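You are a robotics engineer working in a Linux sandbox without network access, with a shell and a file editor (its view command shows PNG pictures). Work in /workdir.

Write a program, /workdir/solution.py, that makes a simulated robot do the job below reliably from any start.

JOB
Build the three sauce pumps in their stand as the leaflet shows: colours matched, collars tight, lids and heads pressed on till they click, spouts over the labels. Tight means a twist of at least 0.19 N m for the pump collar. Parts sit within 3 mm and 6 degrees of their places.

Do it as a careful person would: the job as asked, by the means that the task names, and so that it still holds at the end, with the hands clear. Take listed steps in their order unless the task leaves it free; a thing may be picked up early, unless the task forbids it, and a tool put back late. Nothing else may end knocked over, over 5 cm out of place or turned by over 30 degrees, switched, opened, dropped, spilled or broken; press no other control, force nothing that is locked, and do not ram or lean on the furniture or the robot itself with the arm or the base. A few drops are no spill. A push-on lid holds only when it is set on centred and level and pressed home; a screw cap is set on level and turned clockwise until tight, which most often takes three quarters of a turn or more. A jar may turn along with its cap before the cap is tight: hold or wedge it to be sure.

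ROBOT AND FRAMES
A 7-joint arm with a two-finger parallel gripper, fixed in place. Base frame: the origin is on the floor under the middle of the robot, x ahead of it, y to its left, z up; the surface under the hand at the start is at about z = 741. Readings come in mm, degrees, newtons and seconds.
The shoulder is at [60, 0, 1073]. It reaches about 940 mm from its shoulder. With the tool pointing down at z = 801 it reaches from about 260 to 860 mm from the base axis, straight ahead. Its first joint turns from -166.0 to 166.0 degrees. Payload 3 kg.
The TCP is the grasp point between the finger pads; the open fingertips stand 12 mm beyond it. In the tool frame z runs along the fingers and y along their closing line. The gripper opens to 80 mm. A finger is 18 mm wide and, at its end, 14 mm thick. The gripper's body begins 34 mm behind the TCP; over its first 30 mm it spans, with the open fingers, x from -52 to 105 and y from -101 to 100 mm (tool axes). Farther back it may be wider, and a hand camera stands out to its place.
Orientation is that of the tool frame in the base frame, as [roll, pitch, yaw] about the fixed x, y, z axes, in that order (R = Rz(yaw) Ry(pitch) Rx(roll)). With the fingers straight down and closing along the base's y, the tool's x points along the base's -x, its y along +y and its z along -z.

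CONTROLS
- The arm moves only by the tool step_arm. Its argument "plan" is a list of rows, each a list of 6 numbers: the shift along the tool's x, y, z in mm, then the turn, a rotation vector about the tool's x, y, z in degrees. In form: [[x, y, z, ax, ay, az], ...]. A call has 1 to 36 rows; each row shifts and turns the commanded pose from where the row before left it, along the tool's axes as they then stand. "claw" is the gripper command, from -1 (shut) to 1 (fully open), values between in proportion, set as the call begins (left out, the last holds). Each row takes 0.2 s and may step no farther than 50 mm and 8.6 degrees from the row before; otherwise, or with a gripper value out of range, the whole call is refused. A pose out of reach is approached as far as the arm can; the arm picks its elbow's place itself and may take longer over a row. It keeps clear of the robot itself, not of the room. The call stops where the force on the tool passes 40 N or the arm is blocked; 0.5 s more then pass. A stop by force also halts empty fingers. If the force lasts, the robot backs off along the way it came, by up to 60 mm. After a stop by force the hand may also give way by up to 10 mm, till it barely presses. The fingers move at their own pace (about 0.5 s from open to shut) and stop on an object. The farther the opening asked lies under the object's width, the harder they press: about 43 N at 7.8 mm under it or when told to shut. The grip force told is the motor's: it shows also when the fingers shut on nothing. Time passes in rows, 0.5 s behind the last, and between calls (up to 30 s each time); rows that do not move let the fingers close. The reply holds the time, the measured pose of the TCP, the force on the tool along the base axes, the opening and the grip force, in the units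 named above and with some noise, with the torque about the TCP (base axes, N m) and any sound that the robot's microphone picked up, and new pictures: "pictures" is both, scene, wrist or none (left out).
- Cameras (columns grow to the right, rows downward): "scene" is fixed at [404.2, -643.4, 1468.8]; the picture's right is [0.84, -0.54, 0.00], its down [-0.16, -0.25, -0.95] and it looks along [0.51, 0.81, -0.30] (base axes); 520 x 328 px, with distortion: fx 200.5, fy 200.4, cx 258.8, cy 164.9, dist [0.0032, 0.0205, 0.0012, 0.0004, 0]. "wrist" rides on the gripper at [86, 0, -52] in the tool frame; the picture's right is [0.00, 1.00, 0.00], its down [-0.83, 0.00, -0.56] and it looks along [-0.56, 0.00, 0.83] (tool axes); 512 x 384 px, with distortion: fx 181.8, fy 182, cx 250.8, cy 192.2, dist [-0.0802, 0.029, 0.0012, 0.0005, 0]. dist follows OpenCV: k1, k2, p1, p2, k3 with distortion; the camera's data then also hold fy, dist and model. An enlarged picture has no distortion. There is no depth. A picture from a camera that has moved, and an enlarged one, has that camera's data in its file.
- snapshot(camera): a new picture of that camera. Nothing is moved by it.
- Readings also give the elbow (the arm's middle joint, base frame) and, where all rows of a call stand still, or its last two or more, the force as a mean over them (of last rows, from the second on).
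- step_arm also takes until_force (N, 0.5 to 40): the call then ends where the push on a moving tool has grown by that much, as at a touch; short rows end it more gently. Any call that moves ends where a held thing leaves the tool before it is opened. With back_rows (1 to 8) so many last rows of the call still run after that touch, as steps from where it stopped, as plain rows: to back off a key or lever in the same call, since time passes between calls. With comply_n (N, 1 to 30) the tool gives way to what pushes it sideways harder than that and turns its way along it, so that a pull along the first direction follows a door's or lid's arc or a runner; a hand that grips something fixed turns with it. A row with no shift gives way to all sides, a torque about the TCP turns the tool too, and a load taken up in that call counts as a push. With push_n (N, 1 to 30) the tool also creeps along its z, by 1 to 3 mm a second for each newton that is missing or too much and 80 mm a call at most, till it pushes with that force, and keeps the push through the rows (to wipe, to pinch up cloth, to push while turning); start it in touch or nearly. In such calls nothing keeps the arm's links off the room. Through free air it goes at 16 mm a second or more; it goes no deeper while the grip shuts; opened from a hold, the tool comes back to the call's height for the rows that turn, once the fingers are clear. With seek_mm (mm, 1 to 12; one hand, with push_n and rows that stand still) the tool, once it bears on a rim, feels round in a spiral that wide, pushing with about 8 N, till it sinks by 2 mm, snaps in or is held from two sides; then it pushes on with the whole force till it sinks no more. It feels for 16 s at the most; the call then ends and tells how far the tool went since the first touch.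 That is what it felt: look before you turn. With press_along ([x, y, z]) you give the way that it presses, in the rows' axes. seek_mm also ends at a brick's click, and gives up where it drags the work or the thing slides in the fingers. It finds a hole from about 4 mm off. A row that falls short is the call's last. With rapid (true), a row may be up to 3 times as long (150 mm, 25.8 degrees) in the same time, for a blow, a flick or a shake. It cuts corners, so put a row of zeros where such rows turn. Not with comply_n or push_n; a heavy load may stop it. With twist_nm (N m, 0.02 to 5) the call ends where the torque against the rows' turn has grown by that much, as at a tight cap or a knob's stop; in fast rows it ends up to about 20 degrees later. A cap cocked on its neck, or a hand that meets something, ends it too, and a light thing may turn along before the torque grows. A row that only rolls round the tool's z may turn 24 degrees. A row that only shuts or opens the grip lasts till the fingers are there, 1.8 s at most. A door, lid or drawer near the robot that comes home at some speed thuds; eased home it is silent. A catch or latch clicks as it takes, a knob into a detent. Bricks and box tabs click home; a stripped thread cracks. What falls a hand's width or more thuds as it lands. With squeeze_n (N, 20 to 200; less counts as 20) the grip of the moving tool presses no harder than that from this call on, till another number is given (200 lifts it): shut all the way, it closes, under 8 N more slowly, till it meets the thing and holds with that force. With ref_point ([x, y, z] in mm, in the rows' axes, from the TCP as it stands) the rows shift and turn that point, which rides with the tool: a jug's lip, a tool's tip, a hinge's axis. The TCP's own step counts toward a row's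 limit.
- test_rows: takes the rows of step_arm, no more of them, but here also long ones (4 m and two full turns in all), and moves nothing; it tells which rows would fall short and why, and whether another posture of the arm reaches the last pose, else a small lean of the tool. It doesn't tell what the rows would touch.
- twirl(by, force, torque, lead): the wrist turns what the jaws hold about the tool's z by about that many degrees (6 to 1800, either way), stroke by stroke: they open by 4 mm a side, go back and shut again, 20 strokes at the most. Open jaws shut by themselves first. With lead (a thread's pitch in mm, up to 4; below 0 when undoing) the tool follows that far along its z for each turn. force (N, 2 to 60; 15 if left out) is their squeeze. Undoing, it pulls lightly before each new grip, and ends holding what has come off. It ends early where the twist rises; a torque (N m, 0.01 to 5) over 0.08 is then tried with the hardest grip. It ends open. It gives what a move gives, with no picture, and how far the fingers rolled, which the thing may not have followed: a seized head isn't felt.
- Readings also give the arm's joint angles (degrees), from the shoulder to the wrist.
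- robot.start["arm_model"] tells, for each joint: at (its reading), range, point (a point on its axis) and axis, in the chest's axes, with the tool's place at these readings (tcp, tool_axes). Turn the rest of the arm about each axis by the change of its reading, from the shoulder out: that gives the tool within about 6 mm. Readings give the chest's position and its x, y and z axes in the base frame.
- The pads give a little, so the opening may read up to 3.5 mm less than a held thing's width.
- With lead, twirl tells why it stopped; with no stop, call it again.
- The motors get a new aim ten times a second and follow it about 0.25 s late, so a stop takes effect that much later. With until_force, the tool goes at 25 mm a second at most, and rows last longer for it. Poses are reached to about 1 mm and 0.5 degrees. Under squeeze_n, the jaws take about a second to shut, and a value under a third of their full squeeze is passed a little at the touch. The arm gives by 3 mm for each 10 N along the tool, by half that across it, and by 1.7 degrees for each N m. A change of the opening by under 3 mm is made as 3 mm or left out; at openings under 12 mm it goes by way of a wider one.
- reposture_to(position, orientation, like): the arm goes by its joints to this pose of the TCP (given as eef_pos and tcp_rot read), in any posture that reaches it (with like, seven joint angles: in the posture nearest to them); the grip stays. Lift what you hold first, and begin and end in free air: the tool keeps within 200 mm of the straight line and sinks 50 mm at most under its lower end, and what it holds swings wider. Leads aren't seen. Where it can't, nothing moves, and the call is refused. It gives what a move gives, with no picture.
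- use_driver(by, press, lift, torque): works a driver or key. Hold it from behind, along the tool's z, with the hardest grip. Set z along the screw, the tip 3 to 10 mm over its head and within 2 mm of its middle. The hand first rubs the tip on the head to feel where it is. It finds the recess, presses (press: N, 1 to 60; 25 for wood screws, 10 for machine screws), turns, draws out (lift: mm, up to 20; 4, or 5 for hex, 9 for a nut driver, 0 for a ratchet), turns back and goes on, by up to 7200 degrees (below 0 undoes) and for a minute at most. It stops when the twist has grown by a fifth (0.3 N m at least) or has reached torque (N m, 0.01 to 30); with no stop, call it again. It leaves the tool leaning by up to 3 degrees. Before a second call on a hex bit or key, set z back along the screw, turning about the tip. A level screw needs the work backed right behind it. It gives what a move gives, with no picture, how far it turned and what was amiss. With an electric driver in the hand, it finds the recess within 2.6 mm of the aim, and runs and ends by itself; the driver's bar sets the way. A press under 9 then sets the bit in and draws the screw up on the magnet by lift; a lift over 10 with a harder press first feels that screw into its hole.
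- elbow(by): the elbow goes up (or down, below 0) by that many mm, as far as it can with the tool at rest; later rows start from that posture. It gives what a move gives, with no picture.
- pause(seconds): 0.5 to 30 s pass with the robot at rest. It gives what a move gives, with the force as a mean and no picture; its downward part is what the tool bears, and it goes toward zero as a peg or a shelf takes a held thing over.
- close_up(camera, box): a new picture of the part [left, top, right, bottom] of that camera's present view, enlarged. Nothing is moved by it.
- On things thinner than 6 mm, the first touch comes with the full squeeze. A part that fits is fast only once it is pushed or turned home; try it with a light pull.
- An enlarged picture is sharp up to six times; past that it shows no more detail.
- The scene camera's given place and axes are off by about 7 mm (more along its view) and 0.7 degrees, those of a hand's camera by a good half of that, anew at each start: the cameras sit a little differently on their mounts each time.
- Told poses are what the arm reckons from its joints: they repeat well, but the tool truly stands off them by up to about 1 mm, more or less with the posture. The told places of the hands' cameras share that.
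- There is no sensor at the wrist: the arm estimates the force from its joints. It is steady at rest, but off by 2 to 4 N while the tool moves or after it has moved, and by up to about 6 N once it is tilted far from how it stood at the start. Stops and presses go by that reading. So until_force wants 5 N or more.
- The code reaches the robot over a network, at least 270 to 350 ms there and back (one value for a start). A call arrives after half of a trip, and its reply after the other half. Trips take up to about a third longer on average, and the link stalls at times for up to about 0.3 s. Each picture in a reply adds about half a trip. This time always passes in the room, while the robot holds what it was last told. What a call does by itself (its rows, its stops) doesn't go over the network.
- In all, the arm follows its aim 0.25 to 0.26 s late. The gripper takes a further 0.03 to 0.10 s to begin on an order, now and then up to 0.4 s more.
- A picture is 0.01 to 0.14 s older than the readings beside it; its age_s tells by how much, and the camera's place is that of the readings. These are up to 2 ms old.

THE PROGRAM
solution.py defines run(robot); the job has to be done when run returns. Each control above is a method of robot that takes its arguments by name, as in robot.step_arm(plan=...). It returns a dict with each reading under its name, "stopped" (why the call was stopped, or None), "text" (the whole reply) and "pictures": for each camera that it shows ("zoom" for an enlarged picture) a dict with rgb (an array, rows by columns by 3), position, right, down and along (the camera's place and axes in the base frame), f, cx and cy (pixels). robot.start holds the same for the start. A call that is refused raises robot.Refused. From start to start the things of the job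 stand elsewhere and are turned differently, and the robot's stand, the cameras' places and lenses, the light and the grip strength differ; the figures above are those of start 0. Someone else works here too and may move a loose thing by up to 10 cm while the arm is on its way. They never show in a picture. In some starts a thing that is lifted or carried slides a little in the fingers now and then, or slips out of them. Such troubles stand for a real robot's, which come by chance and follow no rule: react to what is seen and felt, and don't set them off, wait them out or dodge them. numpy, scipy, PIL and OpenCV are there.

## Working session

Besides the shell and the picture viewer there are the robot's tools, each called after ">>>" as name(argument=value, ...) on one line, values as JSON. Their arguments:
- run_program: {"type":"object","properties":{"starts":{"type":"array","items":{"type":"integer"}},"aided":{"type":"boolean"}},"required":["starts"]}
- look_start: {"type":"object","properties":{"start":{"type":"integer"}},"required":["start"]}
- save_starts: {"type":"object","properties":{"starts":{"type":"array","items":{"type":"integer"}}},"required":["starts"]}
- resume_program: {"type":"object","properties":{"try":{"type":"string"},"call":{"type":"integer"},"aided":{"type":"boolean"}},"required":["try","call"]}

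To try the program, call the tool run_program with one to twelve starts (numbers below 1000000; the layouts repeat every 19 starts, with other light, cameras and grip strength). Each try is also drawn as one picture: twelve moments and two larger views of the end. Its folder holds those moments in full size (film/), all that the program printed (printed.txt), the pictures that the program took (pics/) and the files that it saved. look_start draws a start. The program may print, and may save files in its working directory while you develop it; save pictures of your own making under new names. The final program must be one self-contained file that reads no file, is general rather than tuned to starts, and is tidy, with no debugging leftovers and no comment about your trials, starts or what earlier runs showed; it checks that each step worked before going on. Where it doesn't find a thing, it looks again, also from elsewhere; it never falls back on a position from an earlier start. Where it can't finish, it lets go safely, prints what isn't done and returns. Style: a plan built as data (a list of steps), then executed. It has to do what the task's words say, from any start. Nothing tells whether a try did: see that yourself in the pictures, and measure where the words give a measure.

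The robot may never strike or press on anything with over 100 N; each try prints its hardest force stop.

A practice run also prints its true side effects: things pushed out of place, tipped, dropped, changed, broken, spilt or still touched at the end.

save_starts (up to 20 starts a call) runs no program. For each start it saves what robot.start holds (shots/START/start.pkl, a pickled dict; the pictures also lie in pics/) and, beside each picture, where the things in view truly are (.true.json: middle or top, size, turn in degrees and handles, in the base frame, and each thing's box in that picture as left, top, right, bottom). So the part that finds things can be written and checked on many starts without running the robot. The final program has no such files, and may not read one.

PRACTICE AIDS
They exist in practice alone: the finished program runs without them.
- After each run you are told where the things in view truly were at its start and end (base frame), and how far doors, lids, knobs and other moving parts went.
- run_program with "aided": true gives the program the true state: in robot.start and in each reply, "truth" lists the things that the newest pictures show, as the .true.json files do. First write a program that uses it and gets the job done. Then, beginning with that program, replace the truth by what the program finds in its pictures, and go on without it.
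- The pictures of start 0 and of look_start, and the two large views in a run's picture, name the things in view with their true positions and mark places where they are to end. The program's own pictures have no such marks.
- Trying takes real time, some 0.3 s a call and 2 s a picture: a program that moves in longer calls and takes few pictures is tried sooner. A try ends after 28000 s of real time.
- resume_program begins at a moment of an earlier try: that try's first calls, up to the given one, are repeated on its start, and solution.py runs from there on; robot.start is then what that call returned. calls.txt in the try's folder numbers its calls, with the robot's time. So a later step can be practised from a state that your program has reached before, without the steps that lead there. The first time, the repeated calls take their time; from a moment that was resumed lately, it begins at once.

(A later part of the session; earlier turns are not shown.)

```bash
cd /workdir && cat dev/src/50_arm.py dev/src/60_plan.py
```

```text
# ---------------------------------------------------------------- the arm

DOWN = np.diag([-1.0, 1.0, -1.0, 1.0])
WRIST_RANGE = (-105, 195)
STRETCH_RANGE = (205, 711)


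class Setback(Exception):
    """Something did not go as meant; the step may be tried again."""


def aimed(point, yaw, pitch=0.0, roll=0.0):
    """The tool at a point, fingers down and camera looking toward yaw; pitch leans the fingers that way."""
    return pose(point, yaw * UP) @ pose(turn=(0, -pitch, 0)) @ pose(turn=(roll, 0, 0)) @ DOWN


def leaning(start, end):
    """The smallest turn, as a rotation vector, that takes one direction to another."""
    axis = np.cross(start, end)
    return unit(axis) * np.degrees(np.arctan2(length(axis), np.dot(start, end)))


class Arm:
    """The robot's controls in terms of poses: aim is the commanded pose, tool the measured one, and
    grip that of the held part in the tool frame."""

    def __init__(self, robot):
        self.robot, self.lens, self.heard = robot, Lens(), ""
        self.held, self.grip = None, np.eye(4)
        self.note(robot.start)
        self.aim = self.tool
        chest = np.array(robot.start["chest axes"], float)
        self.shoulder = np.array(robot.start["chest position"]) + robot.start["arm_model"]["point"][1] @ chest
        self.wide = View(robot.snapshot(camera="wrist")["pictures"]["wrist"], self.tool, self.gap, self.lens)

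    def note(self, reply):
        self.tool = pose(reply["eef_pos"])
        self.tool[:3, :3] = Rotation.from_euler("xyz", reply["tcp_rot"], degrees=True).as_matrix()
        self.gap, self.joints = reply["finger_gap"], reply["joint angles"]
        self.force, self.torque = np.array(reply["ft_force"]), np.array(reply["ft_torque"])
        self.heard += " ".join(line for line in reply["text"].splitlines() if line.startswith("heard"))
        if self.held:
            self.held.pose = self.tool @ self.grip
        return reply

    def view_of(self, picture):
        """The view in a picture; the camera's told place tells where the tool has come to rest."""
        self.tool = camera_of(picture) @ inverse(self.wide.told) @ self.wide.tool
        if self.held:
            self.held.pose = self.tool @ self.grip
        return View(picture, self.tool, self.gap, self.lens)

    def look(self):
        return self.view_of(self.robot.snapshot(camera="wrist")["pictures"]["wrist"])

    def close_up(self, points, margin=10):
        """An enlarged view of these points."""
        pixels = self.wide.pixels(apply(self.wide.tool @ inverse(self.tool), points))
        size = self.wide.size
        low, high = np.clip([pixels.min(0) - margin, pixels.max(0) + margin], 0, size)
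        half = size / 2 * np.clip(((high - low) / size).max(), 1 / 6, 1)
        middle = np.clip((low + high) / 2, half, size - half)
        reply = self.robot.close_up(camera="wrist", box=[*map(float, middle - half), *map(float, middle + half)])
        return self.view_of(reply["pictures"]["zoom"])

    def polar(self, tool):
        """A pose as the arm meets it: distance, bearing, height, the wrist's turn and the lean."""
        offset = tool[:3, 3] - self.shoulder
        local = pose(turn=-bearing(offset) * UP) @ tool
        lean = leaning(-UP, local[:3, 2])
        wrist = wrap(bearing(-(pose(turn=-lean) @ local)[:, 0]) - 45) + 45
        return np.array([length(offset[:2]), bearing(offset), tool[2, 3], wrist, *lean[:2]])

    def from_polar(self, distance, angle, height, wrist=0.0, lean_x=0.0, lean_y=0.0):
        point = self.shoulder * [1, 1, 0] + distance * heading(angle) + height * UP
        return pose(point, angle * UP) @ pose(turn=(lean_x, lean_y, 0)) @ aimed((0, 0, 0), wrist)

    def stretch(self, tool):
        """The distance from the shoulder to the wrist at this pose."""
        shoulder = apply(inverse(tool), self.shoulder)
        return np.hypot(shoulder[2] + 207, length(shoulder[:2]) - 88)

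    def reaches(self, tool):
        return (STRETCH_RANGE[0] <= self.stretch(tool) <= STRETCH_RANGE[1]
                and WRIST_RANGE[0] <= self.polar(tool)[3] <= WRIST_RANGE[1])

    def send(self, rows, **options):
        for start in range(0, len(rows), 36):
            reply = self.note(self.robot.step_arm(plan=np.array(rows[start:start + 36], float).tolist(), **options))
            if reply["stopped"]:
                break
        return reply["stopped"]

    def follow(self, poses, stride=48.0, swing=8.4, **options):
        """Runs straight from pose to pose; returns why it stopped early, or None."""
        rows, here = [], self.aim
        for goal in poses:
            shift, turn = (goal - here)[:3, 3], turn_of(inverse(here) @ goal)
            count = int(max(length(shift) / stride, length(turn) / swing)) + 1
            rows += [[*(shift / count) @ (here @ pose(turn=turn * index / count))[:3, :3], *(turn / count)]
                     for index in range(count)]
            here = goal
        stopped = self.send(np.round(rows, 5), **options)
        self.aim = self.tool if stopped else here
        return stopped

    def settle(self, trust):
        """In free air the tool stands at its aim, so the readings correct the reckoning of it."""
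        error = inverse(self.aim) @ self.tool
        if length(error[:3, 3]) > 3 or length(turn_of(error)) > 1.5:
            trust = 1.0
        self.aim = self.aim @ pose(trust * error[:3, 3], trust * turn_of(error))
        return length(error[:3, 3]) + length(turn_of(error))

    def move(self, *poses, **options):
        """Moves through free air."""
        stopped = self.follow(poses, **options)
        if stopped:
            raise Setback(stopped)
        if self.settle(0.3) > 8:
            raise Setback("the arm fell short of its aim")

    def feel(self, goal, force=7.0, stride=5.0):
        """Moves slowly toward a pose and tells whether it met something on the way."""
        way = unit((goal - self.aim)[:3, 3])
        stopped = self.follow([goal], stride=stride, until_force=force)
        if stopped and "force" not in stopped:
            raise Setback(stopped)
        if stopped:
            self.aim = pose(way * ((self.tool - goal)[:3, 3] @ way)) @ goal
        return bool(stopped)

    def creep(self, goal):
        """Comes down slowly to a pose in free air, and so reaches it exactly."""
        if not self.feel(raised(goal, 2)):
            self.settle(1.0)
            self.feel(goal)

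    def ease(self):
        """Takes the load off what the tool presses on."""
        for _ in range(2):
            if length((self.tool - self.aim)[:3, 3]) > 1.5:
                self.follow([self.tool], stride=5)

    def roll(self, angle):
        """Turns briskly about the tool's own axis in free air."""
        self.move(*(self.aim @ pose(turn=share * angle * UP) for share in (0.5, 1)), swing=23.5)

    def set_gap(self, gap):
        self.send([[0] * 6], claw=float(gap) / 40 - 1)

    def straighten(self):
        """Brings the elbow back on top once it has wandered to a side."""
        if abs(self.joints[2]) > 25:
            self.note(self.robot.elbow(by=200))


# ---------------------------------------------------------------- finding room

# For each kind of part: its width at the grip, the fingers' opening round it and the grip's height
# above its foot; above the table, the height of its foot when it is in and of the mouth that it enters;
# how far above that mouth it is held for a look; how far above its seat it may stop; what it goes onto.
Spec = namedtuple("Spec", "width opening grip seat mouth hover slack onto")
SPECS = {
    "jar": Spec(2, 28, 82, 6, 47, 25, 4, "stand"),
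    "lid": Spec(32, 48, 23.5, 95, 101, 28, 3.7, "jar"),
    "barrel": Spec(32, 48, 111, 16, 120, 18, 12, "lid"),
    "plunger": Spec(12, 28, 75, 72.5, 129, 18, 6, "barrel"),
    "collar": Spec(42, 56, 21, 108, 165.5, 36, 10, "plunger"),
    "head": Spec(30, 44, 15, 155, 165.5, 26, 9, "plunger"),
}
KINDS = list(SPECS)

# A grasp lists, in the part's frame, the tool's poses and the part's own pose after them.
# One that costs under EASY is upright and roomy.
Grasp = namedtuple("Grasp", "cost way swept")
EASY = 10.5
LEAST_ROOM = 4.0


def seat_turns(part):
    """The turns about its axis with which a part may sit in its seat."""
    return [pose(turn=angle * UP) for angle in range(0, 360, 360 if part.kind == "head" else 15)]


def lowest(tool, gap, points=np.zeros((0, 3))):
    """The height of the lowest point of the hand and of these points in it."""
    return min(tool[2, 3] + (hand_boxes(gap) * tool[2, :3]).min(1).sum(1).min(),
               apply(tool, points)[:, 2].min(initial=np.inf))


def spacing(part, at, obstacles):
    """The distance of a part in this pose from the nearest of these points."""
    return cKDTree(apply(at, part.points)).query(obstacles, distance_upper_bound=40)[0].min(initial=40)


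def attitudes(pitches, rolls, roll_cost):
    """Attitudes of the hand, as (cost, wrist, pitch, roll), the cheapest first."""
    return sorted((abs(wrist) / 40 + abs(pitch) + roll_cost * abs(roll) + 5 * bool(pitch or roll), wrist, pitch, roll)
                  for wrist, pitch, roll in itertools.product(range(-100, 191, 10), pitches, rolls))


def past_spout(head, tool, yaw):
    """Holds of a head with the tool so. A spout that is in a finger's way is first swept aside by it."""
    spout = wrap(bearing(-head.pose[:, 1]) - yaw)
    if not 37 < abs(spout) < 143:
        yield 6 * (abs(spout) > 162) + 2 * (20 < abs(spout) < 150), [tool], head.pose
        return
    for side, swept in ((1, 30), (-1, 150)):
        slope, slant = side / np.tan(np.radians(abs(spout))), np.sin(np.radians(abs(spout)))
        start = min(22 * slope, 37 * slope) - 4.2 / slant - 12.5
        way = [pose(side * shift * heading(yaw)) @ tool for shift in (start, 21, 0)]
        yield 12, way, head.pose @ pose(turn=(np.sign(spout) * swept - spout) * UP)


class Planner:
    """Chooses grasps and ways that keep the hand clear of everything else."""

    def __init__(self, arm, scene):
        self.arm, self.scene = arm, scene

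    def ceiling(self):
        """A height above everything that stands on the table."""
        tops = [apply(part.pose, part.points)[:, 2].max() for part in self.scene.others(self.arm.held, self.scene.leaflet)]
        return max([self.scene.table + 120, *tops]) + 14

    def clearance(self, tools, gap, obstacles):
        """The least distance of the hand and the arm's wrist from these points at these poses, up to 25."""
        room, boxes = 25.0, hand_boxes(gap)
        for tool in tools:
            back = inverse(tool)
            local, inward = apply(back, obstacles), heading(bearing(apply(back, self.arm.shoulder)))
            wrist = local[local[:, 2] < -130] - 88 * inward + 207 * UP
            wrist = np.maximum(np.hypot(wrist @ inward, wrist[:, 2]) - 52,
                               np.abs(wrist @ [-inward[1], inward[0], 0] - 36) - 94)
            local = local[(np.abs(local - [25, 0, -130]) < [110, 130, 170]).all(1)]
            room = min(wrist.min(initial=room), box_distance(boxes[:, 0], boxes[:, 1], local[:, None]).min(initial=room))
        return room

    def seat(self, kind, sauce):
        """Where a part of this kind belongs in this sauce's pump."""
        return self.scene.stand.pose @ pose((RING_PITCH * (SAUCES.index(sauce) - 1), 0, SPECS[kind].seat))

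    def holds(self, part):
        """Ways to take a part, cheapest first: (cost, extra cost, the tool's poses, the part's pose by then)."""
        spec, foot = SPECS[part.kind], part.pose[:3, 3]
        away = bearing(foot - self.arm.shoulder)
        if part.kind == "jar":
            for (cost, wrist, _, roll), side in itertools.product(attitudes([0], range(-42, 43, 6), 1), (-90, 90)):
                point = foot + 37 * heading(away + wrist + side) + spec.grip * UP
                yield cost, 0, [aimed(point, away + wrist, roll=roll)], part.pose
            return
        floor = foot[2] + {"lid": 11.5, "barrel": 99}.get(part.kind, 2)
        for cost, wrist, pitch, roll in attitudes(range(-42, 43, 6), range(-12, 13, 6), 1.7):
            tool = aimed(apply(part.pose, spec.grip * UP), away + wrist, pitch, roll)
            tips = apply(tool, lattice([-9, 9], [-spec.opening / 2 - 14, spec.opening / 2 + 14], [12]))
            tool = raised(tool, max(0, floor - tips[:, 2].min()))
            for hold in past_spout(part, tool, away + wrist) if part.kind == "head" else [(0, [tool], part.pose)]:
                yield cost, *hold

    def outlook(self, part, stage):
        """The things round a part once so many kinds of parts are in the stand."""
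        kinds = KINDS[:stage]
        things = [thing for thing in self.scene.others(part) if thing.kind not in kinds or thing.pump]
        return things + [Thing(kind, sauce, self.seat(kind, sauce)) for kind in kinds for sauce in SAUCES
                         if not self.scene.fitted(kind, sauce)]

    def grasp(self, part, seat=None, limit=np.inf, stage=0):
        """The cheapest grasp of a part under a limit, or None; with a seat, one that can put it in there."""
        obstacles = self.scene.cloud(self.outlook(part, stage), part.centre(), 360)
        opening, best = SPECS[part.kind].opening, None
        for cost, extra, way, end in self.holds(part):
            if cost >= limit:
                break
            if not self.arm.reaches(way[0]) or lowest(way[0], opening) < self.scene.table + 1:
                continue
            cost += extra + 0.5 * max(0, *(232 - self.arm.stretch(raised(way[0], lift)) for lift in (0, 50, 100)))
            needed = max(LEAST_ROOM, 20 - np.sqrt(10 * max(0, limit - cost)))
            if cost >= limit or self.clearance(way, opening, obstacles[::19]) < needed:
                continue
            if seat is not None and not any(self.arm.reaches(raised(seat @ turn @ inverse(end) @ way[-1], 30))
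                                            for turn in seat_turns(part)):
                continue
            above = [raised(way[-1], 50), way[0] @ pose(-50 * UP), self.vantage(way[0])]
            room = self.clearance(way + above, opening, obstacles)
            if room >= needed and all(map(self.arm.reaches, way)) and (len(way) == 1 or spacing(part, end, obstacles) > 4):
                limit = cost + 0.1 * max(0, 20 - room) ** 2
                best = Grasp(limit, [inverse(part.pose) @ tool for tool in way], inverse(part.pose) @ end)
                self.room = room  #DBG
        return best

    def trouble(self, part, stage, direct=True):
        """The cost of gripping a part at a stage: so as to put it in directly, or in any way."""
        seat = self.seat(part.kind, part.sauce or SAUCES[1]) if direct else None
        grasp = part.pose is not None and self.grasp(part, seat, 80, stage)
        return grasp.cost if grasp else 200 - stage

    def gain_by_waiting(self, part):
        """How much easier a part is to grip once the others of its kind are in the stand."""
        turn = KINDS.index(part.kind)
        return self.trouble(part, turn) - self.trouble(part, turn + 1)

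    def stage_to_move(self, part):
        """The stage before which a part is best set aside, if the pumps would hem it in; else None."""
        turn = KINDS.index(part.kind)
        in_turn = self.trouble(part, turn)
        if in_turn < 20 or part.kind not in ("collar", "head"):
            return None
        cost, stage = min((self.trouble(part, stage, False) - stage, stage) for stage in range(turn + 1))
        return stage if cost < in_turn - 20 else None

    def free_spot(self, part, grip, seat):
        """An upright pose on the table where a part held like this can be put down and easily gripped anew."""
        scene, held = self.scene, part.pose
        places = scene.whole_table(25).reshape(-1, 3)
        distance = length((places - self.arm.shoulder)[:, :2])
        places = places[scene.on_table(places, 60) & (distance > 380) & (distance < 740)]
        room = cKDTree(scene.cloud(scene.others(part), scene.stand.centre(), 2000)[:, :2]).query(places[:, :2])[0]
        scores = (room > 50) * (np.minimum(room, 130) - 0.03 * length(places - scene.stand.centre()))
        for place in places[peaks(places, scores, 50, 20)]:
            obstacles = scene.cloud(scene.others(part), place, 360)
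            spots = [pose(place, angle * UP) for angle in range(0, 360, 20)]
            for spot in sorted(spots, key=lambda spot: abs(self.arm.polar(spot @ inverse(grip))[3])):
                tools = [raised(spot @ inverse(grip), height) for height in (0, 60, 120)]
                if (all(map(self.arm.reaches, tools)) and spacing(part, spot, obstacles) > 15
                        and self.clearance(tools, SPECS[part.kind].opening, obstacles) > 12):
                    part.pose = spot
                    easy = self.grasp(part, seat, EASY) and self.grasp(part, seat, EASY, len(KINDS))
                    part.pose = held
                    if easy:
                        return spot
        raise Setback(f"there is no room to put the {part} down")

    def vantage(self, tool):
        """The pose from which the hand comes in to this one, above everything."""
        rise = max(40.0, self.ceiling() - lowest(tool, 60))
        return tool @ pose(rise / min(tool[2, 2], -0.6) * UP)

    def deliveries(self, part, grip, seat):
        """The turns of the seat with which a part that is held like this can be put in, the best first."""
        obstacles = self.scene.cloud([thing for thing in self.scene.others(part, self.scene.stand)
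                                      if length((thing.pose - seat)[:2, 3]) > 15], seat[:3, 3], 400)
        spec, options = SPECS[part.kind], []
        for turn in seat_turns(part):
            tools = [raised(seat @ turn @ inverse(grip), height) for height in (0, spec.mouth + spec.hover - spec.seat)]
            if all(map(self.arm.reaches, tools)):
                room, wrist = self.clearance(tools, spec.opening, obstacles), self.arm.polar(tools[0])[3]
                cost = 0.1 * max(0, 20 - room) ** 2 + abs(wrist) / 28 + abs(wrist - self.arm.polar(self.arm.aim)[3]) / 40
                options += [(cost, turn)] * bool(room > 2)
        return [turn for _, turn in sorted(options, key=lambda option: option[0])]

    def route(self, goal):
        """Poses that lead to the goal: straight up, round the base above everything, and straight down."""
        arm, held, ceiling = self.arm, self.arm.held, self.ceiling()
        load = apply(arm.grip, held.points[::3]) if held else np.zeros((0, 3))
        start, end = arm.polar(arm.aim), arm.polar(goal)
        board = self.scene.leaflet
        obstacles = np.zeros((0, 3)) if board.pose is None else apply(board.pose, board.points[::5])
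        count = int(max(length((goal - arm.aim)[:3, 3]) / 42, abs((end - start)[[1, 3]].sum()) / 7.5,
                        length(turn_of(inverse(arm.aim) @ goal)) / 7.5)) + 1
        routes = []
        for inward in (0, 60, 120, 200):
            poses = []
            for share in np.linspace(0, 1, count + 1 + inward // 30):
                place = start + share * (end - start)
                place[0] -= min(inward * abs(np.sin(np.pi * share)) ** 0.5, max(0, place[0] - 400))
                tool = arm.from_polar(*place)
                poses.append(raised(tool, max(0, ceiling - lowest(tool, arm.gap, load))))
            room = self.clearance(poses, arm.gap, obstacles)
            if held:
                room = min(room, *(spacing(held, tool @ arm.grip, obstacles) for tool in poses))
            routes.append((room - inward / 100, poses + [goal]))
            if room > 20:
                break
        return max(routes, key=lambda entry: entry[0])[1]
```

```bash
cd /workdir && cat dev/src/70_scout.py dev/src/80_build.py dev/src/95_dbg.py dev/mk.sh
```

```text
# ---------------------------------------------------------------- looking round

SURVEY_HEIGHT = 1000.0
FAIR = 0.35


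def shift_between(one, other, thing):
    """How far any point of a thing moves between two of its poses."""
    return length(apply(one, thing.points) - apply(other, thing.points)).max()


class Scout:
    """Takes the camera round and keeps the scene up to date."""

    def __init__(self, arm, scene, planner):
        self.arm, self.scene, self.planner = arm, scene, planner

    def travel(self, goal, **options):
        self.arm.straighten()
        self.arm.move(*self.planner.route(goal), **options)

    def seek_stand(self):
        """Looks for the stand from here, and then ever farther to both sides."""
        arm, first = self.arm, self.arm.polar(self.arm.aim)[1]
        if self.scene.find_stand(arm.wide):
            return
        for distance, angle in itertools.product((570, 440), (0, 33, -33, -66, 66, 99, -99)):
            self.travel(arm.from_polar(distance, np.clip(first + angle, -150, 150), SURVEY_HEIGHT + 10))
            if self.scene.find_stand(arm.look()):
                return
        raise Setback("the stand is nowhere to be seen")

    def tour(self, aside=0.0):
        """Looks at the table from six places."""
        middle = bearing(self.scene.stand.centre() - self.arm.shoulder) + aside
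        for distance, angle in ((390, -32), (390, 0), (390, 32), (640, 28), (640, 0), (640, -28)):
            self.travel(self.arm.from_polar(distance, middle + angle, SURVEY_HEIGHT), claw=1)
            yield self.arm.look()

    def ring_points(self, index):
        return apply(self.scene.stand.pose, [44 * heading(angle) + (RING_PITCH * (index - 1), 0, 47)
                                             for angle in range(0, 360, 30)])

    def calibrate(self):
        """Looks at the stand from many sides, which tells how the camera sits and how high the table is."""
        arm, stand, wide, close = self.arm, self.scene.stand, [], []
        for view in self.tour():
            wide.append(view)
            close.append(arm.close_up(np.vstack([self.ring_points(0), self.ring_points(2)])))
        fit(stand, wide, (8, 8, 8, 0, 0, 2), reach=12, mount_freedom=(4, 4, 4, 0.5, 0.5, 0.5))
        distance, angle, table = arm.polar(stand.pose)[:3]
        for aside, height, wrist, lean in ((-5, 210, 0, 20), (5, 210, 0, -20), (0, 155, 0, 0), (0, 210, 180, 0)):
            self.travel(arm.from_polar(distance - 30, angle + aside, table + height, wrist, lean))
            wide.append(arm.look())
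            close += [arm.close_up(self.ring_points(index)) for index in range(3)]
        fit(stand, wide, (5, 5, 5, 0, 0, 2), reach=10, mount_freedom=(4, 4, 8, 0.5, 0.5, 0.5))
        for _ in range(2):
            support = fit(stand, close, (2, 2, 2, 0, 0, 1), reach=2, mount_freedom=(2, 2, 3, 0.5, 0.5, 0.5))
        log("calibrated", support, arm.lens.mount[:3, 3], turn_of(arm.lens.mount), stand.pose[:3, 3], bearing(stand.pose[:, 0]))  #DBG
        if support < 0.6:
            arm.lens.mount = np.eye(4)
            raise Setback("the pictures of the stand don't agree")
        self.scene.table = stand.pose[2, 3]
        return wide

    def survey(self):
        """Finds the stand, the table and everything on it."""
        scene = self.scene
        self.seek_stand()
        views = self.calibrate()
        scene.find_table_top(views)
        scene.find_leaflet(views)
        for aside in (None, 12, -12):
            missing = [thing for thing in scene.racks + scene.parts if thing.pose is None]
            if any(thing in scene.parts for thing in missing):
                views += list(self.tour(aside)) if aside else []
                scene.find(missing, views, scene.whole_table())

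    def refresh(self):
        """Looks whether the loose things near the hand are still there, and follows those that have moved."""
        scene, view, moved = self.scene, self.arm.look(), []
        for thing in scene.others(scene.stand, scene.leaflet, self.arm.held):
            others, trial = scene.others(thing), copy.copy(thing)
            if thing.pump or length((thing.centre() - view.tool[:3, 3])[:2]) > 220:
                continue
            if view.shows(apply(thing.pose, thing.points[::4]), others).mean() < 0.6:
                continue
            if match(trial, [view], free_on_table(thing), others) < FAIR:
                before = thing.pose
                if scene.find([thing], [view], scene.grid(thing.centre(), (125, 125))):
                    moved.append(thing)
                log("doubt", thing, before[:3, 3], thing.pose[:3, 3], thing.quality)  #DBG
        return moved

    def confirm(self, part):
        """Takes a close look at a loose part and tells whether it is about where it was taken to be."""
        view, trial = self.arm.close_up(apply(part.pose, part.points), 18), copy.copy(part)
        there = match(trial, [view], free_on_table(part), self.scene.others(part)) > FAIR
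        if there:
            part.pose = trial.pose
        return there

    def search(self, part):
        """Looks for a part round its last known place from three sides, and then all over the table."""
        arm, scene, views = self.arm, self.scene, []
        last, part.pose = part.pose, None
        if last is not None:
            distance, angle = arm.polar(last)[:2]
            for aside in (0, 12, -12):
                self.travel(arm.from_polar(np.clip(distance, 380, 700), angle + aside, scene.table + 220), claw=1)
                views.append(arm.look())
                if scene.find([part], views, scene.grid(last[:3, 3], (170, 170))):
                    return
        if not scene.find([part], views + list(self.tour()), scene.whole_table()):
            raise Setback(f"the {part} is nowhere to be seen")

    def measure_grip(self, view):
        """Finds how the held part sits in the fingers; tells whether it is there at all."""
        arm, trial, rated = self.arm, copy.copy(self.arm.held), []
        axes, freedom = view.tool[:3, :3], (3, 1, 4, 2, 6, 5 * (trial.kind == "head"))
        for slide, swing in itertools.product((0, 6, 12, -6), (0, 12, -12, 24, -24, 36, -36)):
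            trial.pose = view.tool @ pose((0, 0, slide), (0, swing, 0)) @ arm.grip
            rated.append((match(trial, [view], freedom, (), 4, axes), trial.pose))
            if rated[-1][0] > 0.7:
                break
        quality, best = max(rated, key=lambda entry: entry[0])
        log("grip", len(rated), quality, (inverse(view.tool) @ best)[:3, 3], (inverse(view.tool) @ best - arm.grip)[:3, 3], turn_of(inverse(view.tool) @ best @ inverse(arm.grip)))  #DBG
        if quality > FAIR:
            arm.held.pose, arm.grip = best, inverse(view.tool) @ best
        return quality > FAIR

    def measure_pump(self, sauce, view):
        """Fits the parts of a pump to a close view; gives each one's quality by its kind."""
        qualities = {}
        for part in self.scene.parts:
            if part.pump == sauce:
                tilt = {"plunger": 2.0, "jar": 0.0}.get(part.kind, 0.5)
                freedom, trial = (3, 3, 1, tilt, tilt, 4 * (part.kind == "head")), copy.copy(part)
                qualities[part.kind] = fit(trial, [view], freedom, self.scene.others(part))
                log("pump", part, qualities[part.kind], (trial.pose - part.pose)[:3, 3], trial.pose[2, 3] - self.scene.table, tilt_of(trial.pose))  #DBG
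                if qualities[part.kind] > FAIR:
                    part.pose = trial.pose
        return qualities


# ---------------------------------------------------------------- building

# Shifts, along and across the camera's view, that are tried where a part stops short of its seat.
NUDGES = [(0, 0), (1, 0), (-1, 0), (0, 1), (0, -1), (2, 0), (-2, 0), (1.3, 1.3), (1.3, -1.3), (-1.3, -1.3),
          (-1.3, 1.3), (3, 0), (-3, 0)]
THREAD_PITCH = 3.0


class Builder:
    """The actions of which the plan is made."""

    def __init__(self, robot):
        self.arm, self.scene = Arm(robot), Scene()
        self.planner = Planner(self.arm, self.scene)
        self.scout = Scout(self.arm, self.scene, self.planner)

    def approach(self, part, seat):
        """Brings the open hand over a part, following it if it has been moved; gives the grasp."""
        scout, planner = self.scout, self.planner
        for _ in range(4):
            if part.pose is None:
                scout.search(part)
            planned, grasp = part.pose, planner.grasp(part, seat, 50) or planner.grasp(part)
            if not grasp:
                raise Setback(f"there is no room to grip the {part}")
            log("grasp", grasp.cost, planner.room, len(grasp.way), self.arm.polar(planned @ grasp.way[0]))  #DBG
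            scout.travel(planner.vantage(planned @ grasp.way[0]), claw=1)
            if scout.refresh():
                continue
            if not scout.confirm(part):
                scout.search(part)
            elif shift_between(planned, part.pose, part) < 6:
                return grasp
        raise Setback(f"the {part} doesn't stay in place")

    def pick(self, part, seat=None):
        """Takes a part up; with a seat, if possible so that it can be put in there."""
        arm, spec = self.arm, SPECS[part.kind]
        grasp = self.approach(part, seat)
        near = grasp.way[0] @ pose(-38 * UP)
        if grasp.cost < EASY:
            arm.move(part.pose @ near, stride=25)
        elif arm.feel(part.pose @ near):
            raise Setback(f"something is in the way to the {part}")
        if not self.scout.confirm(part):
            raise Setback(f"the {part} has been moved")
        arm.move(part.pose @ near, claw=spec.opening / 40 - 1)
        way = [part.pose @ offset for offset in grasp.way]
        if arm.feel(way[0], stride=4):
            short = (arm.aim - way[0])[2, 3]
            log("touch at pick", short)  #DBG
            if short > 3:
                raise Setback(f"a finger met something at the {part}")
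            way = [raised(tool, max(short, 0) + 1.5) for tool in way]
            arm.move(way[0])
        for tool in way[1:]:
            if arm.feel(tool):
                raise Setback("the spout can't be swept aside")
        arm.set_gap(0)
        log("closed", arm.gap, arm.force)  #DBG
        if abs(arm.gap - spec.width) > 4:
            arm.set_gap(spec.opening)
            raise Setback(f"the fingers missed the {part}")
        arm.held, arm.grip = part, inverse(arm.tool) @ part.pose @ grasp.swept
        arm.move(raised(arm.aim, 32), stride=10)
        self.check_grip(arm.close_up(apply(part.pose, part.points), 25))

    def check_grip(self, view):
        if not self.scout.measure_grip(view):
            part, self.arm.held = self.arm.held, None
            raise Setback(f"the {part} is not in the hand")

    def release(self):
        """Eases off, opens the fingers and draws them clear."""
        arm, part = self.arm, self.arm.held
        arm.held = None
        arm.set_gap(SPECS[part.kind].opening)
        arm.move(arm.aim @ pose(-45 * UP), stride=15)

    def put_down(self, seat):
        """Stands the held part on a free spot of the table."""
        arm, part = self.arm, self.arm.held
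        spot = self.planner.free_spot(part, arm.grip, seat)
        self.scout.travel(raised(spot, 25) @ inverse(arm.grip))
        self.check_grip(arm.close_up(apply(part.pose, part.points), 25))
        arm.move(raised(spot, 12) @ inverse(arm.grip))
        arm.feel(raised(arm.aim, -22), stride=2)
        arm.ease()
        self.release()
        part.pose = spot

    def set_aside(self, part, sauce):
        """Moves a part to where it can be gripped well."""
        if not self.arm.held:
            self.pick(part)
        self.put_down(self.planner.seat(part.kind, sauce))
        if not self.scout.confirm(part):
            self.scout.search(part)

    def axis_at(self, kind, sauce, height):
        """An upright pose, turned as the stand is, on the axis of this pump's part at its top."""
        target = raised(self.planner.seat("jar", sauce), height - SPECS["jar"].seat)
        if kind != "stand":
            base = self.scene.fitted(kind, sauce)
            target[:2, 3] = apply(base.pose, 2 * base.middle * UP)[:2]
        return target

    def line_up(self, part, sauce):
        """Holds the part over its pump and measures both; gives the tool's offset from the part's goal."""
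        arm, scene, spec = self.arm, self.scene, SPECS[part.kind]
        turn = self.planner.deliveries(part, arm.grip, self.planner.seat(part.kind, sauce))[0]
        self.scout.travel(self.axis_at(spec.onto, sauce, spec.mouth + spec.hover) @ turn @ inverse(arm.grip))
        for _ in range(3):
            mouth = apply(self.axis_at(spec.onto, sauce, 0), lattice([-30, 30], [-30, 30], [min(spec.mouth, 115)]))
            view = arm.close_up(np.vstack([apply(part.pose, part.points), mouth]), 20)
            self.check_grip(view)
            if part.kind == "jar":
                quality = fit(scene.stand, [view], (3, 3, 0, 0, 0, 0.3), scene.others(scene.stand))
                log("stand", quality, scene.stand.pose[:3, 3], bearing(scene.stand.pose[:, 0]))  #DBG
            else:
                quality = self.scout.measure_pump(sauce, view)[spec.onto]
            snap("hover", view)  #DBG
            if quality < FAIR:
                raise Setback(f"the {spec.onto} is not where it was")
            hover = self.axis_at(spec.onto, sauce, spec.mouth + spec.hover) @ turn
            if shift_between(hover, part.pose, part) < 3:
                break
            arm.move(hover @ inverse(arm.grip))
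        return turn @ inverse(arm.grip)

    def lower(self, goal, slack):
        """Lowers the held part till the tool is at the goal or stops within slack above it; where it
        stops sooner, feels round for the opening."""
        arm = self.arm
        along = heading(bearing(-goal[:, 0]))
        for ahead, aside in NUDGES:
            shifted = pose(ahead * along + aside * np.cross(UP, along)) @ goal
            if length((arm.aim - shifted)[:2, 3]) > 0.1:
                arm.feel(raised(shifted, (arm.aim - shifted)[2, 3]))
            touched = arm.feel(shifted, stride=3)
            log("lower", ahead, aside, touched, (arm.tool - shifted)[:3, 3], arm.force)  #DBG
            if (arm.tool - goal)[2, 3] < slack:
                return
            arm.move(raised(arm.aim, 3))
        raise Setback(f"the {arm.held} doesn't go in")

    def press(self, goal):
        """Presses the held part on till it clicks."""
        arm = self.arm
        for force in (22, 31, 37):
            if "snap" in arm.heard or "click" in arm.heard:
                return
            arm.ease()
            arm.feel(raised(goal, -26), force, 1.5)
            log("press", force, (arm.tool - goal)[:3, 3], arm.force, arm.heard)  #DBG
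        if "snap" not in arm.heard and "click" not in arm.heard:
            raise Setback(f"the {arm.held} doesn't click")

    def install(self, part, sauce):
        """Puts a part into its pump."""
        arm, spec, seat = self.arm, SPECS[part.kind], self.planner.seat(part.kind, sauce)
        if not arm.held:
            self.pick(part, seat)
        if not self.planner.deliveries(part, arm.grip, seat):
            self.set_aside(part, sauce)
            self.pick(part, seat)
        offset = self.line_up(part, sauce)
        arm.heard = ""
        arm.creep(self.axis_at(spec.onto, sauce, spec.mouth + 4) @ offset)
        if part.kind == "collar":
            self.lower(self.axis_at("plunger", sauce, 131) @ offset, 2)
        goal = self.axis_at("barrel" if part.kind == "collar" else spec.onto, sauce, spec.seat) @ offset
        self.lower(raised(goal, -5), spec.slack + 5)
        if part.kind in ("lid", "head"):
            self.press(goal)
        arm.ease()
        self.release()
        part.pose = raised(goal @ inverse(offset), 6 * (part.kind == "collar"))
        self.check_seat(part, sauce, 9 if part.kind == "collar" else 2.5)

    def check_seat(self, part, sauce, slack):
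        """Looks whether a part sits in its pump, no more than slack too high."""
        scene, seat = self.scene, self.planner.seat(part.kind, sauce)
        points = apply(part.pose, part.points)
        view = self.arm.close_up(points[points[:, 2] > points[:, 2].max() - 50], 25)
        part.pump = None
        quality = fit(part, [view], (3, 3, 4, 2, 2, 5 * (part.kind == "head")), scene.others(part))
        off = inverse(seat) @ part.pose
        log("seat", quality, off[:3, 3], tilt_of(off), bearing(off[:, 0]))  #DBG
        snap("seat", view)  #DBG
        if quality < FAIR or off[2, 3] > slack or tilt_of(off) > 5:
            raise Setback(f"the {part} doesn't sit right")
        part.pump = sauce

    def tighten(self, collar, sauce):
        """Screws a collar down stroke by stroke, pressing the jar into the stand so that it can't turn along."""
        arm, opening = self.arm, SPECS["collar"].opening
        foot = collar.pose[:3, 3].copy()
        yaw, lowest_foot = bearing(foot - arm.shoulder) + 185, self.scene.table + SPECS["collar"].seat
        self.scout.travel(aimed(foot + 66 * UP, yaw), claw=opening / 40 - 1)
        for stroke in range(4):
            tool = aimed(foot + 27 * UP, yaw)
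            if arm.feel(tool):
                raise Setback("a finger met something at the collar")
            view = arm.close_up(apply(collar.pose, collar.points), 30)  #DBG
            self.scout.measure_pump(sauce, view)  #DBG
            snap("screw", view)  #DBG
            arm.set_gap(0)
            log("closed", arm.gap, arm.force, arm.torque)  #DBG
            arm.feel(raised(tool, -12), 36, 3)
            log("pushed", (arm.tool - tool)[:3, 3], arm.force, arm.torque)  #DBG
            for _ in range(3):
                stopped = arm.follow([arm.aim @ pose(THREAD_PITCH * 93 / 360 * UP, 93 * UP)], swing=23.5, twist_nm=0.45)
                log("turned", stopped, arm.polar(arm.tool)[3], arm.tool[2, 3] - self.scene.table, arm.force, arm.torque, arm.heard, arm.joints)  #DBG
                if stopped:
                    break
            arm.ease()
            arm.set_gap(opening)
            turned = 185 - arm.polar(arm.tool)[3]
            foot[2] = max(lowest_foot, foot[2] - THREAD_PITCH * turned / 360)
            if stopped:
                break
            arm.move(raised(arm.aim, 4))
            arm.roll(-turned)
        arm.move(raised(arm.aim, 45), stride=15)
        collar.pose[:3, 3] = foot
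        self.check_seat(collar, sauce, 2.5)

    def recover(self):
        """After a setback, draws the hand up and clear."""
        arm = self.arm
        arm.aim = arm.tool
        load = apply(arm.grip, arm.held.points) if arm.held else np.zeros((0, 3))
        arm.follow([raised(arm.aim, max(5, self.planner.ceiling() - lowest(arm.tool, arm.gap, load)))], stride=12)
        arm.settle(1.0)


# ---------------------------------------------------------------- the plan

Step = namedtuple("Step", "action part sauce")
TRIES = 4


def make_plan(planner):
    """The leaflet's steps in its order, each for all three pumps; a part that the pumps would hem in is moved first."""
    parts, plan = planner.scene.parts, []
    early = [(planner.stage_to_move(part), part) for part in parts]
    for stage, kind in enumerate(KINDS):
        plan += [Step("set_aside", part, part.sauce or SAUCES[1]) for when, part in early if when == stage]
        batch = sorted((part for part in parts if part.kind == kind), key=planner.gain_by_waiting)
        for part, sauce in zip(batch, SAUCES):
            actions = ["install", "tighten"] if kind == "collar" else ["install"]
            plan += [Step(action, part, part.sauce or sauce) for action in actions]
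    return plan


def attempt(builder, action, *arguments):
    """Runs an action, again after each setback; tells whether it worked."""
    for _ in range(TRIES):
        try:
            action(*arguments)
            return True
        except (Setback, builder.arm.robot.Refused) as setback:
            print(f"Setback: {setback}")
            builder.recover()
    return False


def run(robot):
    builder = Builder(robot)
    if not attempt(builder, builder.scout.survey):
        print("Not done: no pump is built, as the stand wasn't found.")
        return
    undone = []
    for step in make_plan(builder.planner):
        log("STEP", *step)  #DBG
        blocked = any(step.sauce == earlier.sauce for earlier in undone)
        done = not blocked and attempt(builder, getattr(builder, step.action), step.part, step.sauce)
        if builder.arm.held:
            attempt(builder, builder.set_aside, step.part, step.sauce)
        if not done and step.action != "set_aside":
            undone.append(step)
    builder.recover()
    for step in undone:
        print(f"Not done: {step.action} the {step.sauce} {step.part.kind}")
    if not undone:
        print("The three pumps are built.")
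import pickle as _pk, time as _tm, traceback as _tb  #DBG
_S = dict(arm=None, scene=None, calls=0, f=None, snaps=[], truth=None)  #DBG
def _fmt(x):  #DBG
    if isinstance(x, (float, np.floating)): return f"{x:.2f}"  #DBG
    if isinstance(x, np.ndarray): return "[" + " ".join(f"{v:.2f}" if abs(v) < .995 and np.abs(x).max() < 1.5 else f"{v:.1f}" for v in x.ravel()) + "]"  #DBG
    return str(x)  #DBG
def log(*a):  #DBG
    if _S["f"]: _S["f"].write(f"{_S['calls']:4d} " + " ".join(map(_fmt, a)) + "\n"); _S["f"].flush()  #DBG
def _state():  #DBG
    sc, arm = _S["scene"], _S["arm"]  #DBG
    return dict(call=_S["calls"], tool=arm.tool, aim=arm.aim, gap=arm.gap, mount=arm.lens.mount, grey=arm.lens.grey, table=sc.table, top=sc.top, grip=arm.grip,  #DBG
                held=sc.parts.index(arm.held) if arm.held else None, things=[(None if t.pose is None else t.pose.copy(), t.pump) for t in [sc.stand, sc.leaflet, *sc.racks, *sc.parts]])  #DBG
def snap(tag, view):  #DBG
    if _S["f"]: _S["snaps"].append(dict(_state(), tag=tag, pic=view.call)); _truth()  #DBG
def _truth():  #DBG
    arm = _S["arm"]  #DBG
    for t in _S["truth"] or []:  #DBG
        if length(np.array(t["centre"][:2]) - arm.tool[:2, 3]) < 50 and "stand" not in t["name"]:  #DBG
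            log("      true", t["name"], t["centre"][:2], t["foot_top_z"], "yaw", t["yaw"], "tilt", t["tilt"])  #DBG
class _Robot:  #DBG
    def __init__(s, r): s.r, s.start, s.Refused = r, r.start, r.Refused  #DBG
    def __getattr__(s, name):  #DBG
        def call(**k):  #DBG
            _S["calls"] += 1; r = getattr(s.r, name)(**k)  #DBG
            if r.get("truth"): _S["truth"] = r["truth"]  #DBG
            std = ("clock", "eef_pos", "tcp_rot", "ft_", "finger_gap", "gripper_force", "joint", "elbow", "chest", "mean force")  #DBG
            ex = [l[:110] for l in r["text"].split("\n") if not l.startswith(std) and "as much as was asked" not in l]  #DBG
            if ex and name not in ("snapshot", "close_up"): log("   >", name, ex, r.get("finger_gap"))  #DBG
            if name in ("snapshot", "close_up") and _S["scene"]: _S["snaps"].append(dict(_state(), tag="raw", pic=_S["calls"], truth=r.get("truth")))  #DBG
            if "eef_pos" in r: _S["g"].write(f"{_S['calls']} {name} {len(k.get('plan', []))} { {a: b for a, b in k.items() if a != 'plan'} } {r['clock']} {r['eef_pos']} {r['tcp_rot']} F{r['ft_force']} T{r['ft_torque']} {r['finger_gap']} q{r['joint angles']}\n")  #DBG
            return r  #DBG
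        return call  #DBG
_run, _vinit, _binit, _confirm, _survey = run, View.__init__, Builder.__init__, Scout.confirm, Scout.survey  #DBG
def _v(s, *a): _vinit(s, *a); s.call = _S["calls"]  #DBG
def _b(s, r): _binit(s, r); _S["arm"], _S["scene"] = s.arm, s.scene  #DBG
def _c(s, part):  #DBG
    old = part.pose; ok = _confirm(s, part); log("confirm", ok, part.pose[:3, 3], (part.pose - old)[:2, 3], tilt_of(part.pose)); _truth(); return ok  #DBG
def _sv(s):  #DBG
    _survey(s); log("survey", " ".join(f"{t.kind[0]}{100 * getattr(t, 'quality', 0):.0f}" for t in s.scene.racks + s.scene.parts), s.scene.leaflet.pose is not None)  #DBG
View.__init__, Builder.__init__, Scout.confirm, Scout.survey = _v, _b, _c, _sv  #DBG
def run(robot):  #DBG
    global print  #DBG
    import builtins  #DBG
    _S["f"], _S["g"] = open("log.txt", "w"), open("moves.txt", "w"); t0, c0 = _tm.time(), _tm.process_time()  #DBG
    def print(*a): builtins.print(*a); log("PRINT", *a)  #DBG
    try: _run(_Robot(robot))  #DBG
    except Exception: print(_tb.format_exc()[-900:])  #DBG
    log("END real", _tm.time() - t0, "cpu", _tm.process_time() - c0); _S["g"].close(); _pk.dump(_S["snaps"], open("snaps.pkl", "wb"))  #DBG
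cd /workdir; cat dev/src/*.py > solution.py
if [ "$1" = final ]; then cat dev/src/[1-8]*.py | grep -v '#DBG' > solution.py; fi
python3 -m pyflakes solution.py 2>/dev/null; python3 -c "import solution"; rm -rf __pycache__; wc -l solution.py
```

```bash
cd /workdir && ls runs | tail -5 && cat dev/dbg.py && grep -n -A45 "STEP tighten" runs/020_start2/log.txt | head -75 | cut -c1-220
```

```text
018_start15
019_start10
019_start2
020_start10
020_start2
from off import *
from PIL import Image
def snaps(run): return pickle.load(open(glob.glob(f'/workdir/runs/{run}/snaps.pkl')[0],'rb'))
def restore(run,s):
    f=[g for g in glob.glob(f'/workdir/runs/{run}/pics/*{s["pic"]:03d}_*.png') if int(g.split('/')[-1].split('_')[0])==s['pic']][0]
    p=json.load(open(f[:-3]+'json')); p['rgb']=np.array(Image.open(f).convert('RGB'))
    L=Lens(); L.mount=s['mount']; L.grey=s['grey']; v=View(p,s['tool'],s['gap'],L)
    sc=Scene(); sc.table,sc.top=s['table'],s['top']
    for t,(P,pump) in zip([sc.stand,sc.leaflet,*sc.racks,*sc.parts],s['things']): t.pose,t.pump=P,pump
    sc.held=None if s['held'] is None else sc.parts[s['held']]
    return v,sc
def at(run,n): return restore(run,[s for s in snaps(run) if s['pic']==n][-1])
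if __name__=='__main__':
    ims=[]
    for a in sys.argv[1:]:
        if '_' in a: run=a; continue
        v,sc=at(run,abs(int(a))); im=draw(v,[t for t in sc.others() if t.kind!='leaflet'] if int(a)>0 else [],sc=1.25)
        cv2.putText(im,f'{run} {a}',(4,16),0,.55,(0,255,255),2); ims.append(im)
    k=min(3,len(ims))
    while len(ims)%k: ims.append(ims[0]*0)
    cv2.imwrite('/workdir/v/a.png',np.vstack([np.hstack(ims[i:i+k]) for i in range(0,len(ims),k)])[...,::-1])
262: 315 STEP tighten collar tomato
263- 318 pump tomato jar 0.00 [0.00 0.00 0.00] 6.34 0.04
264- 318 pump tomato lid 0.99 [-0.33 -0.81 -0.43] 94.67 0.25
265- 318 pump barrel 0.00 [0.00 0.00 0.00] 17.21 0.30
266- 318 pump plunger 0.88 [0.56 -0.43 -1.0] 72.01 0.57
267- 318 pump collar 0.96 [-0.8 -1.6 0.3] 113.82 0.18
268- 318       true tomato jar [436.0, 613.0] [744.0, 839.0] yaw 104.00 tilt 0
269- 318       true pump barrel [436.0, 614.0] [754.0, 867.0] yaw 163.00 tilt 0
270- 318       true pump plunger [437.0, 613.0] [810.0, 903.0] yaw 1.00 tilt 0
271- 318       true tomato jar lid [436.0, 613.0] [833.0, 858.0] yaw 4.00 tilt 0
272- 319 closed 41.20 [0.3 1.4 1.5] [-0.06 0.03 0.02]
273- 320 pushed [-0.17 0.70 -0.98] [-1.5 -3.4 19.9] [-0.05 0.08 0.01]
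274- 321 turned None 91.80 138.10 [-1.3 -3.4 18.3] [-0.09 0.14 -0.06]  [52.5, 43.4, 7.6, 83.8, -6.7, 53.0, -88.2]
275- 322 turned None -0.99 137.30 [-0.1 -3.8 18.8] [-0.10 0.13 0.08]  [65.7, 43.6, -9.3, 83.9, 8.0, 52.7, -3.3]
276- 323 turned None -94.21 136.00 [-1.4 -2.2 18.1] [-0.28 0.21 -0.01]  [78.4, 46.7, -26.0, 83.2, 22.7, 55.1, 82.3]
277- 329 pump tomato jar 0.00 [0.00 0.00 0.00] 6.34 0.04
278- 329 pump tomato lid 0.95 [0.24 1.5 0.10] 94.77 0.29
279- 329 pump barrel 0.00 [0.00 0.00 0.00] 17.21 0.30
280- 329 pump plunger 0.89 [0.06 1.4 0.02] 72.04 0.62
281- 329 pump collar 0.95 [0.2 1.5 -2.3] 111.57 0.23
282- 329       true tomato jar [437.0, 615.0] [744.0, 839.0] yaw 104.00 tilt 0
283- 329       true pump barrel [437.0, 615.0] [754.0, 867.0] yaw 163.00 tilt 0
284- 329       true pump plunger [437.0, 615.0] [810.0, 903.0] yaw 1.00 tilt 0
285- 329       true tomato jar lid [437.0, 615.0] [833.0, 858.0] yaw 4.00 tilt 0
286- 330 closed 40.50 [-0.60 0.70 -0.60] [-0.12 -0.02 0.07]
287- 331 pushed [0.73 0.80 -0.95] [0.4 -3.5 18.0] [-0.06 0.23 0.12]
288- 332 turned None 91.75 136.40 [-2.0 -2.5 19.8] [-0.38 0.16 0.00]  [53.2, 43.6, 6.7, 83.5, -5.8, 53.0, -88.6]
289- 333 turned None -1.14 135.70 [0.5 -2.1 19.1] [-0.29 0.45 -0.01]  [66.5, 44.1, -10.3, 83.3, 8.9, 53.2, -3.6]
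290- 334 turned None -94.10 134.40 [-0.2 -2.4 18.8] [-0.19 -0.07 0.07]  [78.8, 47.0, -26.5, 83.2, 23.2, 54.9, 81.9]
291- 340 pump tomato jar 0.00 [0.00 0.00 0.00] 6.34 0.04
292- 340 pump tomato lid 0.96 [0.72 0.52 -0.14] 94.63 0.30
293- 340 pump barrel 0.00 [0.00 0.00 0.00] 17.21 0.30
294- 340 pump plunger 0.93 [1.1 0.85 -0.17] 71.86 0.30
295- 340 pump collar 0.93 [0.8 0.5 -2.5] 109.12 0.23
296- 340       true tomato jar [437.0, 615.0] [744.0, 839.0] yaw 103.00 tilt 0
297- 340       true pump barrel [437.0, 615.0] [754.0, 867.0] yaw 163.00 tilt 0
298- 340       true pump plunger [438.0, 615.0] [810.0, 903.0] yaw 1.00 tilt 0
299- 340       true tomato jar lid [437.0, 615.0] [833.0, 858.0] yaw 4.00 tilt 0
300- 341 closed 40.90 [-0.60 1.1 1.4] [-0.02 0.08 -0.03]
301- 342 pushed [1.2 0.60 -0.82] [-0.9 -3.0 19.0] [0.01 0.15 0.00]
302- 343 turned None 91.81 133.00 [-0.5 -2.7 15.0] [-0.02 -0.02 -0.04]  [54.2, 43.9, 5.5, 83.5, -5.2, 52.5, -89.0]
303- 344 turned None -0.87 132.20 [-0.9 -2.3 16.9] [-0.10 0.16 0.12]  [67.1, 44.3, -11.1, 83.7, 10.0, 52.5, -4.5]
304- 345 turned None -94.02 132.10 [0.3 -4.1 17.4] [-0.15 0.20 0.17]  [79.5, 47.6, -27.5, 83.0, 24.4, 55.0, 81.2]
305- 351 pump tomato jar 0.00 [0.00 0.00 0.00] 6.34 0.04
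306- 351 pump tomato lid 0.94 [0.33 0.12 0.05] 94.68 0.35
307- 351 pump barrel 0.00 [0.00 0.00 0.00] 17.21 0.30
--
358: 393 STEP tighten collar mustard
359- 396 pump mustard jar 0.00 [0.00 0.00 0.00] 5.13 0.06
360- 396 pump mustard lid 0.98 [0.04 0.94 -0.40] 94.97 0.41
361- 396 pump barrel 0.00 [0.00 0.00 0.00] 16.96 0.39
362- 396 pump plunger 0.91 [1.4 0.18 -0.98] 71.91 0.56
363- 396 pump collar 0.95 [-1.4 -0.46 0.11] 114.00 0.23
364- 396       true pump barrel [505.0, 525.0] [754.0, 867.0] yaw -62.00 tilt 0
365- 396       true mustard jar [504.0, 524.0] [744.0, 839.0] yaw -53.00 tilt 0
366- 396       true pump plunger [505.0, 525.0] [810.0, 903.0] yaw 7.00 tilt 0
367- 396       true mustard jar lid [504.0, 524.0] [833.0, 858.0] yaw 147.00 tilt 0
368- 396       true pump collar [504.0, 524.0] [852.0, 877.0] yaw 26.00 tilt 0
369- 397 closed 41.20 [-0.9 1.6 -0.2] [-0.13 -0.01 -0.02]
370- 398 pushed [0.01 1.0 -0.19] [-4.2 -2.0 20.9] [-0.13 -0.03 -0.05]
371- 399 turned None 92.06 139.30 [-2.7 -1.2 19.8] [-0.23 0.25 0.01]  [48.3, 37.3, 1.7, 93.9, -1.6, 48.5, -91.0]
372- 400 turned None -0.79 138.50 [-1.9 -0.5 19.0] [-0.19 -0.01 -0.05]  [62.6, 38.3, -15.1, 94.1, 12.6, 48.5, -6.5]
373- 401 turned None -93.99 137.30 [-1.5 0.3 18.8] [-0.11 0.07 0.15]  [75.9, 42.3, -31.4, 93.3, 26.6, 51.3, 78.7]
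374- 407 pump mustard jar 0.00 [0.00 0.00 0.00] 5.13 0.06
375- 407 pump mustard lid 0.99 [0.35 0.82 -0.33] 94.63 0.48
376- 407 pump barrel 0.00 [0.00 0.00 0.00] 16.96 0.39
377- 407 pump plunger 0.96 [0.39 0.85 -0.32] 71.59 0.44
378- 407 pump collar 0.95 [0.3 0.7 -2.7] 111.32 0.22
379- 407       true pump barrel [505.0, 525.0] [754.0, 867.0] yaw -63.00 tilt 0
380- 407       true mustard jar [505.0, 525.0] [744.0, 839.0] yaw -54.00 tilt 0
381- 407       true pump plunger [506.0, 525.0] [810.0, 903.0] yaw 7.00 tilt 0
382- 407       true mustard jar lid [505.0, 525.0] [833.0, 858.0] yaw 147.00 tilt 0
383- 407       true pump collar [505.0, 525.0] [850.0, 875.0] yaw 107.00 tilt 0
384- 408 closed 40.90 [-0.70 0.80 0.90] [0.00 0.04 0.06]
385- 409 pushed [-0.09 1.1 -0.87] [-4.5 -3.3 19.1] [0.12 0.02 0.07]
```

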